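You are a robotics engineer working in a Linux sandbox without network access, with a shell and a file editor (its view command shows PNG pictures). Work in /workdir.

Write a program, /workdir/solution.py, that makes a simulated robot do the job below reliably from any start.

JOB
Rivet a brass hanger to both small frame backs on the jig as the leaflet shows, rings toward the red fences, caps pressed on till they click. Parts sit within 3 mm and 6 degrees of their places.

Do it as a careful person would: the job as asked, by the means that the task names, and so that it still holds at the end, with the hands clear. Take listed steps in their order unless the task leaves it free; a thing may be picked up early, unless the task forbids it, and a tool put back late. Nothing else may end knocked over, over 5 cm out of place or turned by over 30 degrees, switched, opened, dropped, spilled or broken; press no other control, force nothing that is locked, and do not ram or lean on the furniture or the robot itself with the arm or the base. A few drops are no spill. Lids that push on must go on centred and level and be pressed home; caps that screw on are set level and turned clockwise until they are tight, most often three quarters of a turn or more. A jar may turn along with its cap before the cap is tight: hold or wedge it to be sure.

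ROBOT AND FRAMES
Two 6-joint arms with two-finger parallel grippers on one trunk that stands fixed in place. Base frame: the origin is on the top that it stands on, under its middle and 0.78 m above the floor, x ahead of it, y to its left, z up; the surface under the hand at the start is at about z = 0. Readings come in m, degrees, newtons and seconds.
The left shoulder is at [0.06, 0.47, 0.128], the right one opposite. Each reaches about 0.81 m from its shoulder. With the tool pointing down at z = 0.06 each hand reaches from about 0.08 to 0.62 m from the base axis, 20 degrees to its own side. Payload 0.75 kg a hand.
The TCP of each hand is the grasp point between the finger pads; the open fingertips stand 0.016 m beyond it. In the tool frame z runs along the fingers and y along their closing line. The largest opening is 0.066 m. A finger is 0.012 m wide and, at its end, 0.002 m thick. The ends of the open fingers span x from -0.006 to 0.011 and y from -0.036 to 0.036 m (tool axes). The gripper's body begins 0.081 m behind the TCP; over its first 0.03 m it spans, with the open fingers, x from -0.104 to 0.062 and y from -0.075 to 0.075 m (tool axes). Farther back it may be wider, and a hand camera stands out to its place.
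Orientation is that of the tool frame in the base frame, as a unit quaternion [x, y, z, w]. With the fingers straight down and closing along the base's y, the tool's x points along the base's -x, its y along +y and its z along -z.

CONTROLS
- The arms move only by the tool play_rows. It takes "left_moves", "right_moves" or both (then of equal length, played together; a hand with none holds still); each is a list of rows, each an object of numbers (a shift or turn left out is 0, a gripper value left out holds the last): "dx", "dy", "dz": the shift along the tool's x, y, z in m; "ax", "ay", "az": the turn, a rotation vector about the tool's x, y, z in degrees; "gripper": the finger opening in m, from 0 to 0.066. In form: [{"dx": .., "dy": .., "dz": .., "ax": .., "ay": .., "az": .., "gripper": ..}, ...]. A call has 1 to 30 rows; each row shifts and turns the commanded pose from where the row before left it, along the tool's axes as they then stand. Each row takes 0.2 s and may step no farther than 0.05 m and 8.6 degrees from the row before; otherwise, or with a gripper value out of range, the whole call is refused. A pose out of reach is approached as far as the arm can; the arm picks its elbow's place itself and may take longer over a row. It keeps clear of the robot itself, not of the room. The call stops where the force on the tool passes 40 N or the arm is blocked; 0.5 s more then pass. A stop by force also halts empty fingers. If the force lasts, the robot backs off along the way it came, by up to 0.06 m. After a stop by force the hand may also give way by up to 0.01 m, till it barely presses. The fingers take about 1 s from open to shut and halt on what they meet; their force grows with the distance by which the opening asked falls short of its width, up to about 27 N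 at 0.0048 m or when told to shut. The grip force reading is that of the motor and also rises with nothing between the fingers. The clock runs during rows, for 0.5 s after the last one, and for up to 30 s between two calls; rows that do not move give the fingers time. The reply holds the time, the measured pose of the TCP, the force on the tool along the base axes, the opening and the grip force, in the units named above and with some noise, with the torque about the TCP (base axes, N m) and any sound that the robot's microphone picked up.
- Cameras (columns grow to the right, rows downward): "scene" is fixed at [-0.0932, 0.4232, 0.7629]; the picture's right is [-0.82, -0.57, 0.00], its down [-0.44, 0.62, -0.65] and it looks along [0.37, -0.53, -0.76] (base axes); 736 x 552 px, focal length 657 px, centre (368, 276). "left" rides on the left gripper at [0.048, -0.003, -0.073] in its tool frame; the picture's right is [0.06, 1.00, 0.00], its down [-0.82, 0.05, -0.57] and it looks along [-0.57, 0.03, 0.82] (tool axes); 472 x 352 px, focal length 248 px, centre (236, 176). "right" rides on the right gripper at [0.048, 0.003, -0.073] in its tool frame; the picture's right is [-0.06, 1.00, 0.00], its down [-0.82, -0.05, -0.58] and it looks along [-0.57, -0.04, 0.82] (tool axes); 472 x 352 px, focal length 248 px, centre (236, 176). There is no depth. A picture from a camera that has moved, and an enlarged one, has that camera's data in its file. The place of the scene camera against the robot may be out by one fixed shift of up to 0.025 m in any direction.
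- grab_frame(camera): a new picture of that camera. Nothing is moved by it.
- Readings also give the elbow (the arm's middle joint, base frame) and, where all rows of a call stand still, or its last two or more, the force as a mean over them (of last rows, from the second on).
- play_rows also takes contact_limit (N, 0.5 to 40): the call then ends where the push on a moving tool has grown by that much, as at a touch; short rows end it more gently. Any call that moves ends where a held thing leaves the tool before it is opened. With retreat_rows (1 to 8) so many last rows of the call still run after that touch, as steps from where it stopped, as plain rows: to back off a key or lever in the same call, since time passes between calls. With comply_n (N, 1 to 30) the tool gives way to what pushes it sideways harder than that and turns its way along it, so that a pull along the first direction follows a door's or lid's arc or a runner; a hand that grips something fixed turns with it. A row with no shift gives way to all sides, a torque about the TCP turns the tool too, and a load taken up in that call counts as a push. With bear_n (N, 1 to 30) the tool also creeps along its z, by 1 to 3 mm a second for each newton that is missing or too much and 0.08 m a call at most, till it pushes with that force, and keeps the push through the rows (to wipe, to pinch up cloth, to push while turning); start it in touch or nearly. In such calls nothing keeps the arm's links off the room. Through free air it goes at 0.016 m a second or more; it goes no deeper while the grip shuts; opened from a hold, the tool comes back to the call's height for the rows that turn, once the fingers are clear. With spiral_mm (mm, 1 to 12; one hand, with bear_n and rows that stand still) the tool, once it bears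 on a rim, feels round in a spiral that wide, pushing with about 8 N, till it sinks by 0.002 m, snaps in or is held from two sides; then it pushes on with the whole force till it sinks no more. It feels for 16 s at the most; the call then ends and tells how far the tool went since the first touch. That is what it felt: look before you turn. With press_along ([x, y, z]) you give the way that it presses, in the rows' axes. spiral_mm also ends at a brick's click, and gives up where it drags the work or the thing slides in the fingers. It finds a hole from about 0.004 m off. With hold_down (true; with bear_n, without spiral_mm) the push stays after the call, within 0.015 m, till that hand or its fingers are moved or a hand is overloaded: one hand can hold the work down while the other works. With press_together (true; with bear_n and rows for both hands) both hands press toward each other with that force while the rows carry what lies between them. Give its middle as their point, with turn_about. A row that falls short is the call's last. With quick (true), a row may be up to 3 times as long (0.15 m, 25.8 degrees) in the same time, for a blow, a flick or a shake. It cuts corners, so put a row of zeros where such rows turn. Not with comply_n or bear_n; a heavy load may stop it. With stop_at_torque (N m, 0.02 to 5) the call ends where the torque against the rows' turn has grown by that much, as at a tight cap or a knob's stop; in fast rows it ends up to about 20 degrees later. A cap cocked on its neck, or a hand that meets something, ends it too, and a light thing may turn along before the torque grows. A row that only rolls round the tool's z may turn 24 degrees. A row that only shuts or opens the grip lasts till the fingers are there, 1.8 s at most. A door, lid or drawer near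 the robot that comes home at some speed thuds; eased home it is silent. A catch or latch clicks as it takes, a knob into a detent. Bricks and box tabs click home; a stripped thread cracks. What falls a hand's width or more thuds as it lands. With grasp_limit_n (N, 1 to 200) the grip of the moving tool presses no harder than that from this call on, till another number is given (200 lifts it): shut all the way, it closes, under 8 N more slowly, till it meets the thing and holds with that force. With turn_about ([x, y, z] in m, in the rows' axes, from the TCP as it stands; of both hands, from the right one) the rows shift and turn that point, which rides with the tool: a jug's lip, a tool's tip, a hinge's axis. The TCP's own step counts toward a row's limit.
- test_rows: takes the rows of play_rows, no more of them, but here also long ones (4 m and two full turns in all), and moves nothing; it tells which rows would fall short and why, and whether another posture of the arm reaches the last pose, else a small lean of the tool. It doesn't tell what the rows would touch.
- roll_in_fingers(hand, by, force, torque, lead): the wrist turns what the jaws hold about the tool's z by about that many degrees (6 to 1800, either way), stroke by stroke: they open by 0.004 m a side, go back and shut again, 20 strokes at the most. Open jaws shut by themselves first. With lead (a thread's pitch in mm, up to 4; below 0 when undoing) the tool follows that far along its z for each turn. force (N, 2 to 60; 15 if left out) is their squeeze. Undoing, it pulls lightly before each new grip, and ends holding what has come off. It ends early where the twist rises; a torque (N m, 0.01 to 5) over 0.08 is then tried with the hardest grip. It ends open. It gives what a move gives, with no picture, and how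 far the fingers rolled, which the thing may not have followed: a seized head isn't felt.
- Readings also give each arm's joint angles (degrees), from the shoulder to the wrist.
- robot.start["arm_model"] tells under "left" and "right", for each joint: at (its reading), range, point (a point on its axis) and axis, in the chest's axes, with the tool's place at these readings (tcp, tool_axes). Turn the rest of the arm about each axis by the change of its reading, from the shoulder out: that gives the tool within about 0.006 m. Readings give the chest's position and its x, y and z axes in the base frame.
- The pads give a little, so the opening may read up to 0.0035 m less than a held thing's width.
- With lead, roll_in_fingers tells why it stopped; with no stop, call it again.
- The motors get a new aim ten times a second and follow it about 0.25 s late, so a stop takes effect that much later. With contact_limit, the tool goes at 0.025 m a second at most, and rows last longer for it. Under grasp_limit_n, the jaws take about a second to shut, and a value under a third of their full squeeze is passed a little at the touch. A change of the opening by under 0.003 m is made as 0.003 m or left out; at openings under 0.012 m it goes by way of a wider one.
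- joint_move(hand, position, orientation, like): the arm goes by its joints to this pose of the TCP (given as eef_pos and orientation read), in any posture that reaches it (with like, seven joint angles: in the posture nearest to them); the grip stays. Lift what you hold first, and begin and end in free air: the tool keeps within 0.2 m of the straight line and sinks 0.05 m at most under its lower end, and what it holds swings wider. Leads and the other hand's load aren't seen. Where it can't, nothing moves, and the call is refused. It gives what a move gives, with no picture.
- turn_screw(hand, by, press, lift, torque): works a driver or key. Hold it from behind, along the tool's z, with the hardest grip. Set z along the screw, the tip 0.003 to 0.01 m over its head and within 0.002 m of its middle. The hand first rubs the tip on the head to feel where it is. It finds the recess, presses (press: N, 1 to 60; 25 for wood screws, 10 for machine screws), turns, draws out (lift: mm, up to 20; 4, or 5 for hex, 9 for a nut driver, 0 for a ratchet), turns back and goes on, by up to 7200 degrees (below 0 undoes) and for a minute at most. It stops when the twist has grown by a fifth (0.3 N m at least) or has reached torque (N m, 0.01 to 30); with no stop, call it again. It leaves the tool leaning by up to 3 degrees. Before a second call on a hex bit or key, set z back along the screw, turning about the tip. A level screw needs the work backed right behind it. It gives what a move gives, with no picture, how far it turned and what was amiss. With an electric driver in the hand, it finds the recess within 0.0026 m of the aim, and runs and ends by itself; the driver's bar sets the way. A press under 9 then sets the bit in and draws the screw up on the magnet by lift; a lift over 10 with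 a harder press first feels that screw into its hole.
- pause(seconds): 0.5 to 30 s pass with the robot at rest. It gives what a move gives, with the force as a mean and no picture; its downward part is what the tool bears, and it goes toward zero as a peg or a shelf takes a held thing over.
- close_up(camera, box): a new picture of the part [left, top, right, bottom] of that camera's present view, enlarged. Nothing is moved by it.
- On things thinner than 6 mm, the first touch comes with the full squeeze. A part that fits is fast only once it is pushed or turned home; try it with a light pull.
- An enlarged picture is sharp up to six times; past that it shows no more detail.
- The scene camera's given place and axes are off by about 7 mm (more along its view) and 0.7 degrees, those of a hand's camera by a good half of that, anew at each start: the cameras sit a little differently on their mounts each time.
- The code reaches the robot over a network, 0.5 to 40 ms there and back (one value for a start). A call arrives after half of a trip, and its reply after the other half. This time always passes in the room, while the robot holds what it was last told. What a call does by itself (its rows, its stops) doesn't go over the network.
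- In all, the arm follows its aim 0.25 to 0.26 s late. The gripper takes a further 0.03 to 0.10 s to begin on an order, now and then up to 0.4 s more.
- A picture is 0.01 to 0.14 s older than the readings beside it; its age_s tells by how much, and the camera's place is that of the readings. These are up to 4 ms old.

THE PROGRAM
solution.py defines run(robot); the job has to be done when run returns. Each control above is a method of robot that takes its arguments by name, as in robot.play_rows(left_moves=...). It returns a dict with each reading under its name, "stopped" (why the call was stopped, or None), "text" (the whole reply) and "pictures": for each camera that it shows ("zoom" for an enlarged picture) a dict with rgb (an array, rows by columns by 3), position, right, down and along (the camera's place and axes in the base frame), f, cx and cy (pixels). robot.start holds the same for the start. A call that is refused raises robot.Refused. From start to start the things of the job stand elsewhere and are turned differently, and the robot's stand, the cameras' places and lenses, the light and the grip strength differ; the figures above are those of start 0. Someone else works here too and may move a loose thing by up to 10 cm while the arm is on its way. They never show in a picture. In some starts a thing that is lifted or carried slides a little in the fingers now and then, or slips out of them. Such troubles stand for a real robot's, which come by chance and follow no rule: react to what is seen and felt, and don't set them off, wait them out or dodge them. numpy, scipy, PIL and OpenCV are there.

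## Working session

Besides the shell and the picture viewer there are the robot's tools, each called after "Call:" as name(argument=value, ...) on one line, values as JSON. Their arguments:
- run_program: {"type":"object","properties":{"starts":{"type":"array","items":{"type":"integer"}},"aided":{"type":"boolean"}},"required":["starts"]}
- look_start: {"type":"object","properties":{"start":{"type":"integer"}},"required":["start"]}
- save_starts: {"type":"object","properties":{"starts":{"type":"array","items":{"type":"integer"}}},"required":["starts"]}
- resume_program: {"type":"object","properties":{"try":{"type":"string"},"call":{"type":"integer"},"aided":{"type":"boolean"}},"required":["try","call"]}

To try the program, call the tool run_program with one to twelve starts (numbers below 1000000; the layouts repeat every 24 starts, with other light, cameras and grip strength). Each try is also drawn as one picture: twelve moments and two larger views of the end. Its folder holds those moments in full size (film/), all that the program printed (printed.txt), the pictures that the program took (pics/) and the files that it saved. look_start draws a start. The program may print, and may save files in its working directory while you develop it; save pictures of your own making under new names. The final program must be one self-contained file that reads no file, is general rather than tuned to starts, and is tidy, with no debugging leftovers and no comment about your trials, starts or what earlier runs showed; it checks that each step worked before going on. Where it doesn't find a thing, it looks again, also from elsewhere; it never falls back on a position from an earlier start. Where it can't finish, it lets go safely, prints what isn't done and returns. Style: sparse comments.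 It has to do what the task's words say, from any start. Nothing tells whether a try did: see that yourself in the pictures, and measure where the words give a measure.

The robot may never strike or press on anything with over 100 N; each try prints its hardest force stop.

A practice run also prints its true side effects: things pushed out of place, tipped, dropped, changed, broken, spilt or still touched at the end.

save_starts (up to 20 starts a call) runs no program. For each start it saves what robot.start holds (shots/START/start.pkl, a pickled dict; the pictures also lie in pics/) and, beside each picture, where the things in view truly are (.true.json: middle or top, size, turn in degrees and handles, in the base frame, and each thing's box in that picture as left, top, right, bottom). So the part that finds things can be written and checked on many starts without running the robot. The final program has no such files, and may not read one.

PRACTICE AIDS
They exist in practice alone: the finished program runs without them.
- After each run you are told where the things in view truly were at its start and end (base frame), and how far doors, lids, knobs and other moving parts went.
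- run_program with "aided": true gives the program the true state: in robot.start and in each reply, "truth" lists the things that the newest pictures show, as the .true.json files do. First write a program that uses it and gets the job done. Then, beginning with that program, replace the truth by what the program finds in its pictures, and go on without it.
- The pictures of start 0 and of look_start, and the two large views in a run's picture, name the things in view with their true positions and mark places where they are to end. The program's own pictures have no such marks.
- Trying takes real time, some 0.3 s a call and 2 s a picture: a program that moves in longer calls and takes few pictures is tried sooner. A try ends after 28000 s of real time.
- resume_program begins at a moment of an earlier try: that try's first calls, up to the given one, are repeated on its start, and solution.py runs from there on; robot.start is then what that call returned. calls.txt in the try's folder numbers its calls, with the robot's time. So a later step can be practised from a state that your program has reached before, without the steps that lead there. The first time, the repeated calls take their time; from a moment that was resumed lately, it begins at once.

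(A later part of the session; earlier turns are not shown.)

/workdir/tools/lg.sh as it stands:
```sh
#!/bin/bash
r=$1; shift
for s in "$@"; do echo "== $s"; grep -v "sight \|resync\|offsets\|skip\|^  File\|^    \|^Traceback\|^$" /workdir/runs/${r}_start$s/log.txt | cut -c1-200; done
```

Call:
run_program(starts=[201,14,5,2], aided=true)

```text
start 201: the program ran to its end; ended at 1301 s after 667 calls; force stops 0; side effects: none; picture: runs/047_start201/film.png
truly, at the start (base frame, m): press rivet middle [0.372, 0.306, 0.005], turned 63.0 degrees; small frame back middle [0.335, 0.145, 0.05], turned -90.0 degrees; brass hanger middle [0.334, 0.242, 0.027], turned -90.0 degrees; press rivet middle [0.283, -0.432, 0.007], turned 12.0 degrees; small frame back middle [0.335, -0.265, 0.05], turned 90.0 degrees; brass hanger middle [0.334, -0.362, 0.027], turned -90.0 degrees; rivet cap middle [0.456, 0.198, 0.017], turned -79.0 degrees; rivet cap middle [0.467, -0.282, 0.017], turned -5.0 degrees; riveting jig middle [0.335, -0.06, 0.035], turned -90.0 degrees; riveting board middle [0.335, -0.06, 0.024], turned -90.0 degrees; rubber stamp middle [0.26, 0.34, 0.039], turned -75.0 degrees; mortar crumb middle [0.487, 0.209, -0.004], turned -90.0 degrees; riveting leaflet middle [0.59, -0.16, 0.133], turned -90.0 degrees; tile shard middle [0.441, 0.403, -0.004], turned -90.0 degrees; mortar lump middle [0.495, 0.409, -0.002], turned -90.0 degrees; tile shard middle [0.562, 0.118, -0.004], turned -90.0 degrees
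truly, at the end (base frame, m): small frame back middle [0.335, 0.004, 0.05], turned -91.0 degrees; brass hanger middle [0.392, 0.004, 0.054], turned -90.0 degrees; small frame back middle [0.335, -0.123, 0.05], turned -92.0 degrees; brass hanger middle [0.392, -0.123, 0.054], turned -91.0 degrees; rivet cap middle [0.375, 0.004, 0.058], turned -94.0 degrees; rivet cap middle [0.375, -0.123, 0.058], turned -112.0 degrees; rubber stamp middle [0.26, 0.34, 0.039], turned -75.0 degrees; ink pad middle [0.29, 0.49, 0.008], turned -90.0 degrees; tile shard middle [0.441, 0.403, -0.004], turned -90.0 degrees; mortar lump middle [0.447, 0.474, 0.004], turned -90.0 degrees; mortar lump middle [0.495, 0.409, -0.002], turned -90.0 degrees; wooden caddy middle [0.53, -0.523, 0.033], turned -65.0 degrees; picture hanger middle [0.55, -0.447, 0.013], turned 147.0 degrees; wire spool middle [0.509, -0.591, 0.015], turned -70.0 degrees; picture hanger middle [0.569, -0.459, 0.017], turned -90.0 degrees; nail punch middle [0.553, -0.529, 0.012], turned 26.0 degrees
the rivet's tip is not to be seen
the rivet's tip is not to be seen

start 14: the program ran to its end; ended at 1119 s after 602 calls; force stops 0; side effects: none; picture: runs/047_start14/film.png
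truly, at the start (base frame, m): press rivet middle [0.225, 0.216, 0.019], turned 89.0 degrees; small frame back middle [0.285, 0.145, 0.05], turned -90.0 degrees; brass hanger middle [0.284, 0.242, 0.027], turned -90.0 degrees; press rivet middle [0.167, -0.244, 0.019], turned -32.0 degrees; small frame back middle [0.285, -0.265, 0.05], turned 90.0 degrees; brass hanger middle [0.283, -0.362, 0.027], turned -90.0 degrees; rivet cap middle [0.41, 0.09, 0.017], turned -123.0 degrees; rivet cap middle [0.347, -0.207, 0.017], turned -144.0 degrees; riveting jig middle [0.285, -0.06, 0.035], turned -90.0 degrees; riveting board middle [0.285, -0.06, 0.024], turned -90.0 degrees; riveting leaflet middle [0.54, -0.16, 0.133], turned -90.0 degrees; mortar crumb middle [0.437, 0.209, -0.004], turned -90.0 degrees; rubber stamp middle [0.21, 0.34, 0.039], turned -75.0 degrees; tile shard middle [0.512, 0.117, -0.004], turned -90.0 degrees; tile shard middle [0.391, 0.403, -0.004], turned -90.0 degrees; mortar lump middle [0.445, 0.409, -0.002], turned -90.0 degrees
truly, at the end (base frame, m): small frame back middle [0.285, 0.004, 0.05], turned -90.0 degrees; brass hanger middle [0.34, 0.004, 0.054], turned -90.0 degrees; small frame back middle [0.285, -0.124, 0.05], turned -91.0 degrees; brass hanger middle [0.342, -0.125, 0.054], turned -92.0 degrees; rivet cap middle [0.324, 0.004, 0.058], turned -108.0 degrees; rivet cap middle [0.326, -0.124, 0.058], turned -173.0 degrees; rubber stamp middle [0.21, 0.34, 0.039], turned -75.0 degrees; tile shard middle [0.391, 0.403, -0.004], turned -90.0 degrees; wooden caddy middle [0.48, -0.523, 0.033], turned -66.0 degrees; picture hanger middle [0.519, -0.46, 0.017], turned -90.0 degrees; picture hanger middle [0.525, -0.48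, 0.01], turned -138.0 degrees; riveting jig middle [0.285, -0.06, 0.035], turned -90.0 degrees; riveting leaflet middle [0.54, -0.16, 0.133], turned -90.0 degrees; riveting board middle [0.285, -0.06, 0.024], turned -90.0 degrees; picture hanger middle [0.618, -0.405, 0.002], turned -125.0 degrees; tile shard middle [0.512, 0.117, -0.004], turned -90.0 degrees
the rivet's tip is not to be seen
the rivet's tip is not to be seen

start 5: the program ran to its end; ended at 1071 s after 612 calls; force stops 0; side effects: none; picture: runs/047_start5/film.png
truly, at the start (base frame, m): press rivet middle [0.2, 0.205, 0.019], turned -170.0 degrees; small frame back middle [0.285, 0.145, 0.05], turned -90.0 degrees; brass hanger middle [0.284, 0.242, 0.027], turned -90.0 degrees; press rivet middle [0.135, -0.163, 0.007], turned 107.0 degrees; small frame back middle [0.285, -0.265, 0.05], turned 90.0 degrees; brass hanger middle [0.283, -0.362, 0.027], turned -90.0 degrees; rivet cap middle [0.395, 0.147, 0.017], turned 37.0 degrees; rivet cap middle [0.395, -0.305, 0.017], turned -115.0 degrees; riveting jig middle [0.285, -0.06, 0.035], turned -90.0 degrees; riveting board middle [0.285, -0.06, 0.024], turned -90.0 degrees; mortar crumb middle [0.437, 0.209, -0.004], turned -90.0 degrees; rubber stamp middle [0.21, 0.34, 0.039], turned -75.0 degrees; tile shard middle [0.391, 0.403, -0.004], turned -90.0 degrees; mortar lump middle [0.445, 0.409, -0.002], turned -90.0 degrees; tile shard middle [0.512, 0.117, -0.004], turned -90.0 degrees; riveting leaflet middle [0.54, -0.16, 0.133], turned -90.0 degrees
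truly, at the end (base frame, m): small frame back middle [0.285, 0.005, 0.05], turned -90.0 degrees; brass hanger middle [0.342, 0.004, 0.054], turned -90.0 degrees; small frame back middle [0.284, -0.123, 0.05], turned -93.0 degrees; brass hanger middle [0.341, -0.125, 0.054], turned -91.0 degrees; rivet cap middle [0.326, 0.004, 0.058], turned 23.0 degrees; rivet cap middle [0.324, -0.125, 0.058], turned -105.0 degrees; rubber stamp middle [0.21, 0.34, 0.039], turned -75.0 degrees; ink pad middle [0.24, 0.49, 0.008], turned -90.0 degrees; tile shard middle [0.391, 0.403, -0.004], turned -90.0 degrees; mortar lump middle [0.397, 0.474, 0.004], turned -90.0 degrees; split rivet middle [0.414, -0.516, 0.014], turned -159.0 degrees; split rivet middle [0.425, -0.514, 0.012], turned 130.0 degrees; mortar lump middle [0.445, 0.409, -0.002], turned -90.0 degrees; wooden caddy middle [0.48, -0.523, 0.033], turned -66.0 degrees; picture hanger middle [0.5, -0.447, 0.013], turned 147.0 degrees; picture hanger ring middle [0.506, -0.457, 0.02], turned to 26.2 degrees (shut 0.0, open 100.0)
truly, parts that move: picture hanger ring turns from 0 (shut) to 100 (open) degrees: 26.2 at the start, 26.2 to 26.2 on the way, 26.2 at the end
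the rivet's tip is not to be seen
injected

start 2: the program ran to its end; ended at 1152 s after 651 calls; force stops 0; side effects: none; picture: runs/047_start2/film.png
truly, at the start (base frame, m): press rivet middle [0.309, 0.083, 0.019], turned 169.0 degrees; small frame back middle [0.285, 0.145, 0.05], turned -90.0 degrees; brass hanger middle [0.284, 0.242, 0.027], turned -90.0 degrees; press rivet middle [0.173, -0.232, 0.019], turned -21.0 degrees; small frame back middle [0.285, -0.265, 0.05], turned 90.0 degrees; brass hanger middle [0.283, -0.362, 0.027], turned -90.0 degrees; rivet cap middle [0.4, 0.096, 0.017], turned 156.0 degrees; riveting jig middle [0.285, -0.06, 0.035], turned -90.0 degrees; mortar crumb middle [0.437, 0.209, -0.004], turned -90.0 degrees; riveting board middle [0.285, -0.06, 0.024], turned -90.0 degrees; rubber stamp middle [0.21, 0.34, 0.039], turned -75.0 degrees; tile shard middle [0.512, 0.117, -0.004], turned -90.0 degrees; riveting leaflet middle [0.54, -0.16, 0.133], turned -90.0 degrees; tile shard middle [0.391, 0.403, -0.004], turned -90.0 degrees; mortar lump middle [0.445, 0.409, -0.002], turned -90.0 degrees; mortar lump middle [0.397, 0.474, 0.004], turned -90.0 degrees
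truly, at the end (base frame, m): small frame back middle [0.285, 0.003, 0.05], turned -89.0 degrees; brass hanger middle [0.341, 0.004, 0.054], turned -90.0 degrees; small frame back middle [0.285, -0.124, 0.05], turned -88.0 degrees; brass hanger middle [0.341, -0.124, 0.054], turned -90.0 degrees; rivet cap middle [0.325, 0.004, 0.058], turned 142.0 degrees; rivet cap middle [0.324, -0.124, 0.058], turned -123.0 degrees; rubber stamp middle [0.21, 0.34, 0.039], turned -75.0 degrees; ink pad middle [0.24, 0.49, 0.008], turned -90.0 degrees; tile shard middle [0.391, 0.403, -0.004], turned -90.0 degrees; mortar lump middle [0.397, 0.474, 0.004], turned -90.0 degrees; mortar lump middle [0.445, 0.409, -0.002], turned -90.0 degrees; wooden caddy middle [0.48, -0.523, 0.033], turned -66.0 degrees; picture hanger middle [0.519, -0.46, 0.017], turned -90.0 degrees; wire spool middle [0.459, -0.592, 0.015], turned -70.0 degrees; picture hanger middle [0.525, -0.48, 0.01], turned -138.0 degrees; mortar lump middle [0.538, 0.439, 0.011], turned -90.0 degrees
the rivet's tip is not to be seen
injected
```

```bash
cd /workdir && for s in 201 14 5 2; do echo == $s; tools/lg.sh 047 $s | grep -E "reseat|inspect back|-----|TROUBLE|INJ|END" | head -70; done
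```

```text
== 201
[65] ----- set_rivet -1
[98] ----- set_rivet 1
[172] ----- set_back 1
[222] inspect back 0.76 [-1.33 -2.65 -0.22] [0.89 0.33 1.04] left False
[223] ----- set_back -1
[303] inspect back 0.76 [-1.27  0.78 -0.61] [-0.14  0.11  0.46] right False
[304] ----- set_hanger 1
[317] INJECT set_hanger 1 [-3.67 11.17  0.  ]
[334] TROUBLE the rivet's tip is not to be seen ['wrapped', 'set_hanger', 'set_on']
[347] ----- set_hanger 1
[350] inspect back 0.79 [-3.39  5.05  1.8 ] [ 1.07 -1.1   6.2 ] left False
[360] reseat [-3.68  9.3   0.  ] 0.0049 [-0.65 -0.57 -0.  ] [ 0.15 -1.19 -0.47] [-4.92  8.52  0.33]
[365] inspect back 0.81 [-0.96 -1.39  1.12] [ 1.53 -0.11  0.67] left False
[411] ----- set_hanger -1
[445] ----- set_cap -1
[461] INJECT set_cap -1 [-11.87   6.46   0.  ]
[484] TROUBLE the rivet's tip is not to be seen ['wrapped', 'set_cap', 'set_on']
[498] ----- set_cap -1
[501] inspect back 0.83 [-13.58   6.04   0.88] [ 0.11 -1.39  2.67] right False
[509] reseat [-13.71   7.89   0.  ] 0.0049 [ 0.67 -0.5   0.  ] [-0.44 -0.71 -3.08] [ 6.44  6.5  -0.85]
[514] inspect back 0.72 [-0.75  1.    2.73] [-2.68  0.09 -1.88] right False
[549] ----- press_cap -1
[567] ----- centre_back -1
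[570] inspect back 0.69 [ 0.11  1.28 -0.03] [-0.04  0.01 -1.7 ] right True
[573] inspect back 0.8 [ 0.35  1.11 -0.01] [-0.    0.02 -1.65] right True
[573] ----- square_hanger -1
[590] ----- set_cap 1
[624] ----- press_cap 1
[645] ----- centre_back 1
[649] inspect back 0.75 [-0.03 -2.82 -0.03] [ 0.18 -0.01  0.87] left True
[659] inspect back 0.74 [ 0.28 -1.25 -0.03] [ 0.14 -0.01 -0.44] left True
[659] ----- square_hanger 1
[667] END {1: [], -1: []}
== 14
[59] ----- set_rivet -1
[108] ----- set_rivet 1
[150] ----- set_back 1
[199] inspect back 0.74 [-0.96 -1.75 -0.32] [ 1.   -0.4   1.33] left False
[200] ----- set_back -1
[274] inspect back 0.77 [-1.69  1.26  0.71] [-0.92 -0.07 -0.4 ] right False
[275] ----- set_hanger 1
[287] INJECT set_hanger 1 [-3.45 11.99  0.  ]
[303] TROUBLE the rivet's tip is not to be seen ['wrapped', 'set_hanger', 'set_on']
[316] ----- set_hanger 1
[319] inspect back 0.73 [-4.16  5.31  1.07] [ 0.28 -1.43  7.37] left False
[328] reseat [-4.58 10.42  0.  ] 0.0049 [-0.16  0.07  0.  ] [ 0.34 -0.66 -1.69] [-5.02  8.85  0.2 ]
[333] inspect back 0.72 [ 0.72 -1.43 -0.5 ] [ 0.17 -0.04  0.67] left False
[377] ----- set_hanger -1
[410] ----- set_cap -1
[422] INJECT set_cap -1 [-11.35  14.57   0.  ]
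[445] TROUBLE the rivet's tip is not to be seen ['wrapped', 'set_cap', 'set_on']
[459] ----- set_cap -1
[462] inspect back 0.78 [-10.58   9.34   0.59] [-0.01 -1.49  8.2 ] right False
[469] reseat [-11.08  15.04   0.  ] 0.0049 [ 0.5  -0.58  0.  ] [ 0.01 -0.09 -2.5 ] [ 4.79  5.39 -1.24]
[474] inspect back 0.7 [-1.57  0.1   2.86] [-3.06  0.01 -1.02] right False
[509] ----- press_cap -1
[523] ----- centre_back -1
[526] inspect back 0.68 [ 0.48  0.68 -0.03] [-0.02 -0.   -1.04] right True
[529] inspect back 0.77 [ 0.23  0.38 -0.01] [-0.  0. -1.] right True
[529] ----- square_hanger -1
[535] ----- set_cap 1
[571] ----- press_cap 1
[588] ----- centre_back 1
[591] inspect back 0.7 [ 0.38 -0.27 -0.06] [ 0.04 -0.01  0.42] left True
[594] inspect back 0.77 [-0.03 -0.46  0.  ] [0.01 0.   0.33] left True
[594] ----- square_hanger 1
[602] END {1: [], -1: []}
== 5
[60] ----- set_rivet -1
[130] ----- set_rivet 1
[166] ----- set_back 1
[216] inspect back 0.75 [-1.62 -1.77  0.04] [0.82 0.02 1.18] left False
[217] ----- set_back -1
[291] inspect back 0.78 [-1.06  1.54  0.  ] [-0.1   0.21 -0.35] right False
[292] ----- set_hanger 1
[306] INJECT set_hanger 1 [-10.57  14.24   0.  ]
[323] TROUBLE the rivet's tip is not to be seen ['wrapped', 'set_hanger', 'set_on']
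[336] ----- set_hanger 1
[339] inspect back 0.78 [-7.19  1.32  1.22] [ 0.18 -1.57  6.45] left False
[348] reseat [-7.54  5.8   0.  ] 0.0048 [1.9 0.  0. ] [ 1.09 -0.6  -3.01] [ 3.   -4.56  3.99]
[353] inspect back 0.73 [-0.14 -1.03 -0.24] [0.4  0.08 0.86] left False
[400] ----- set_hanger -1
[436] ----- set_cap -1
[470] ----- press_cap -1
[488] ----- centre_back -1
[499] INJECT centre_back -1 [-7.07 10.47  0.  ]
[499] TROUBLE injected ['wrapped']
[502] inspect back 0.78 [-7.54  9.27  0.05] [ 0.06 -0.03  4.27] right True
[505] inspect back 0.74 [-7.45  9.01  0.05] [ 0.04 -0.04  4.25] right True
[505] ----- centre_back -1
[508] inspect back 0.79 [-8.12  8.77  0.37] [ 0.57 -1.18  4.09] right False
[515] reseat [-8.29 11.59  0.  ] 0.0128 [ 1.33 -1.7   0.  ] [ 0.68 -1.12 -2.32] [ 5.67  6.79 -2.47]
[520] inspect back 0.74 [-1.43  1.22  1.02] [-1.35  0.13 -2.52] right False
[523] inspect back 0.77 [-0.31  1.34  0.03] [ 0.    0.01 -2.51] right True
[526] inspect back 0.74 [-0.69  1.31 -0.01] [-0.    0.01 -2.51] right True
[526] ----- square_hanger -1
[547] ----- set_cap 1
[583] ----- press_cap 1
[598] ----- centre_back 1
[601] inspect back 0.72 [ 0.45  0.62 -0.07] [ 0.04  0.   -0.15] left True
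[604] inspect back 0.77 [ 0.54  0.88 -0.04] [ 0.03  0.02 -0.22] left True
[604] ----- square_hanger 1
[612] END {1: [], -1: []}
== 2
[60] ----- set_rivet -1
[117] ----- set_rivet 1
[192] ----- set_back 1
[245] inspect back 0.73 [-1.59 -0.04  0.15] [ 0.9  -0.09  0.71] left False
[246] ----- set_back -1
[318] inspect back 0.72 [-1.8   0.48  1.02] [-1.74 -0.04 -0.61] right False
[319] ----- set_hanger 1
[351] ----- set_hanger -1
[390] ----- set_cap -1
[405] INJECT set_cap -1 [-11.76 -15.03   0.  ]
[428] TROUBLE the rivet's tip is not to be seen ['wrapped', 'set_cap', 'set_on']
[443] ----- set_cap -1
[446] inspect back 0.66 [-12.53  -9.57   2.07] [-1.35 -0.71 -8.4 ] right False
[456] reseat [-13.   -15.33   0.  ] 0.0051 [ 1.62  0.15 -0.  ] [ 0.31  0.45 -2.86] [ 4.93  5.84 -1.41]
[461] inspect back 0.71 [-0.02 -0.22 -0.25] [-0.35  0.04  1.61] right False
[500] ----- press_cap -1
[522] ----- centre_back -1
[525] inspect back 0.71 [-0.07 -0.23 -0.04] [-0.05  0.    1.64] right True
[528] inspect back 0.74 [-0.14 -0.28 -0.02] [-0.01  0.01  1.59] right True
[528] ----- square_hanger -1
[534] ----- set_cap 1
[580] ----- press_cap 1
[601] ----- centre_back 1
[610] INJECT centre_back 1 [-11.14 -13.56   0.  ]
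[610] TROUBLE injected ['wrapped']
[613] inspect back 0.8 [-10.89 -11.6    0.06] [-0.05 -0.03 -3.34] left True
[616] inspect back 0.82 [-10.37 -11.55   0.1 ] [-0.07 -0.07 -3.54] left True
[616] ----- centre_back 1
[619] inspect back 0.82 [-11.14 -11.31   0.71] [ 0.29 -1.46 -3.07] left False
[632] reseat [-11.28 -13.46   0.  ] 0.0131 [ 0.21 -0.26  0.  ] [-0.21 -0.25  0.14] [-3.24  5.71  0.09]
[637] inspect back 0.75 [-0.3  -1.23  0.02] [ 0.47 -0.05  1.34] left False
[640] inspect back 0.82 [-0.42 -0.85 -0.02] [0.02 0.01 1.36] left True
[643] inspect back 0.75 [-0.4  -0.92 -0.05] [0.05 0.   1.41] left True
[643] ----- square_hanger 1
[651] END {1: [], -1: []}
```

```bash
cd /workdir && python3 tools/strip.py && wc -l solution.py && awk 'length>120' solution.py | wc -l && grep -n -E "log\(|keep\(|keep_view|Recorder|truth|open\(|pickle|traceback" solution.py; OMP_NUM_THREADS=1 timeout 500 python3 tools/mock.py 12 | tail -5; cp solution.py tools/final_048.py; rm -rf tools/dev_048; cp -r dev tools/dev_048; sed -n 1,140p solution.py
```

```text
unused in edges {'eye'}
1842 lines; longest 120 ; over 130: 0 ; over 120: 0
1841 solution.py
0
487:    return np.clip(np.log(smooth[..., 0] / smooth[..., 1]), -0.15, 0.75)
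1250:    image = np.log(cv2.GaussianBlur(view.rgb, (0, 0), mm / 6) + 15)
time 56.087005376815796
"""Rivet a brass hanger to both frame backs: rivets, backs, hangers, then caps pressed on till they click."""

import contextlib
import copy
import itertools

import cv2
import numpy as np
from scipy.optimize import least_squares
from scipy.spatial.transform import Rotation

X, Y, Z = np.eye(3)


def vec(*a):
    return np.array(a, float)


def unit(v):
    return v / np.linalg.norm(v, axis=-1, keepdims=True)


def rot(v):
    return Rotation.from_rotvec(v).as_matrix()


def turn(axis, degrees):
    return rot(np.radians(degrees) * np.asarray(axis, float))


def rotvec(R):
    return Rotation.from_matrix(R).as_rotvec()


def pose(R, p):
    T = np.eye(4)
    T[:3, :3], T[:3, 3] = R, p
    return T


def spot(*P):
    return pose(np.eye(3), P)


def inv(T):
    return pose(T[:3, :3].T, -T[:3, :3].T @ T[:3, 3])


def apply(T, P):
    return np.asarray(P) @ T[:3, :3].T + T[:3, 3]


def nudge(x):
    return pose(rot(x[3:6]), x[:3])


def box_points(lo, hi, step):
    axes = [np.linspace(a, b, 2 + int((b - a) / step)) for a, b in zip(lo, hi)]
    P = np.stack(np.meshgrid(*axes), -1).reshape(-1, 3)
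    return P[np.any((P == lo) | (P == hi), 1)]


class View:
    """A picture with its camera pose T (camera to base frame)."""

    def __init__(self, picture):
        axes = np.column_stack([picture[k] for k in ("right", "down", "along")])
        u, _, vt = np.linalg.svd(axes)
        self.T = pose(u @ vt, picture["position"])
        self.f = picture["f"]
        self.c = vec(picture["cx"] - 0.5, picture["cy"] - 0.5)
        self.rgb = np.asarray(picture["rgb"], np.float32)
        self.size, self.fingers = vec(*self.rgb.shape[1::-1]), []

    def pixel(self, C):
        return self.c + self.f * C[..., :2] / np.maximum(C[..., 2:], 1e-3)

    def project(self, P):
        return self.pixel(apply(inv(self.T), P))

    def ray(self, uv):
        d = (np.asarray(uv, float) - self.c) / self.f
        return np.concatenate([d, np.ones_like(d[..., :1])], -1) @ self.T[:3, :3].T

    def on_level(self, uv, z):
        d = self.ray(uv)
        return self.T[:3, 3] + d * (z - self.T[2, 3]) / d[..., 2:]

    def clear(self, margin):
        """1 where the picture is at least margin pixels away from the fingers."""
        mask = np.ones(self.rgb.shape[:2], np.uint8)
        for finger in self.fingers:
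            hull = cv2.convexHull(np.clip(self.pixel(finger), -2e4, 2e4).round().astype(np.int32))
            cv2.fillConvexPoly(mask, hull, 0)
        return cv2.erode(mask, np.ones((2 * int(margin) + 3,) * 2, np.uint8)).astype(np.float32)

    def inside(self, uv, margin=2):
        return np.all((uv > margin) & (uv < self.size - 1 - margin), -1)


def sample(image, uv):
    flat = np.asarray(uv, np.float32).reshape(-1, 2)
    pad = -len(flat) % 1024
    grid = np.vstack([flat, np.zeros((pad, 2), np.float32)]).reshape(-1, 1024, 2)
    out = cv2.remap(image, grid, None, cv2.INTER_LINEAR, borderMode=cv2.BORDER_REPLICATE)
    return out.reshape((-1,) + image.shape[2:])[:len(flat)].reshape(uv.shape[:-1] + image.shape[2:])


def edge(points, tangents, colour):
    """Rows of point, tangent and the way the colour changes toward the tangent's left (zero: any way)."""
    return np.hstack([points, np.broadcast_to(tangents, points.shape), np.broadcast_to(colour, points.shape)])


def segment(a, b, step=0.005, colour=0):
    a, b = np.asarray(a, float), np.asarray(b, float)
    n = max(2, int(np.linalg.norm(b - a) / step))
    return edge(a + (np.arange(n)[:, None] + 0.5) / n * (b - a), unit(b - a), colour)


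def circle(centre, radius, n=24, colour=0):
    a = np.arange(n) * 2 * np.pi / n
    out = np.column_stack([np.cos(a), np.sin(a), 0 * a])
    return edge(centre + radius * out, np.cross(Z, out), colour)

# Lengths in metres. The working frame has its origin on the table under the jig's middle, x toward the fences.
BOARD_Z, ANVIL_Z, ANVIL_Y, ANVIL_HALF = 0.012, 0.048, 0.064, 0.028
POCKET_X, POCKET_R, BACK_Z, TIP_Z = 0.04, 0.0078, 0.051, 0.0605
STAND_Y, POST_Y, POST_Z, PEG_X = 0.205, 0.302, 0.024, -0.018
FLOORS = (-0.007, 0, BOARD_Z, 0.018, ANVIL_Z, BACK_Z)
TIP = vec(0.003, 0, 0.016)
STEEL, RED, WOOD = unit(vec((-0.6, 0.3, 1), (1, -0.7, -0.3), (1, -0.25, -0.4)))
OPEN, SPARE = 0.066, 0.011
JOINT_STIFFNESS = vec(43, 265, 227, 10.4, 37, 10.4)


class Trouble(Exception):
    """A step did not work out."""


MISHAPS = Trouble, ValueError, cv2.error
```

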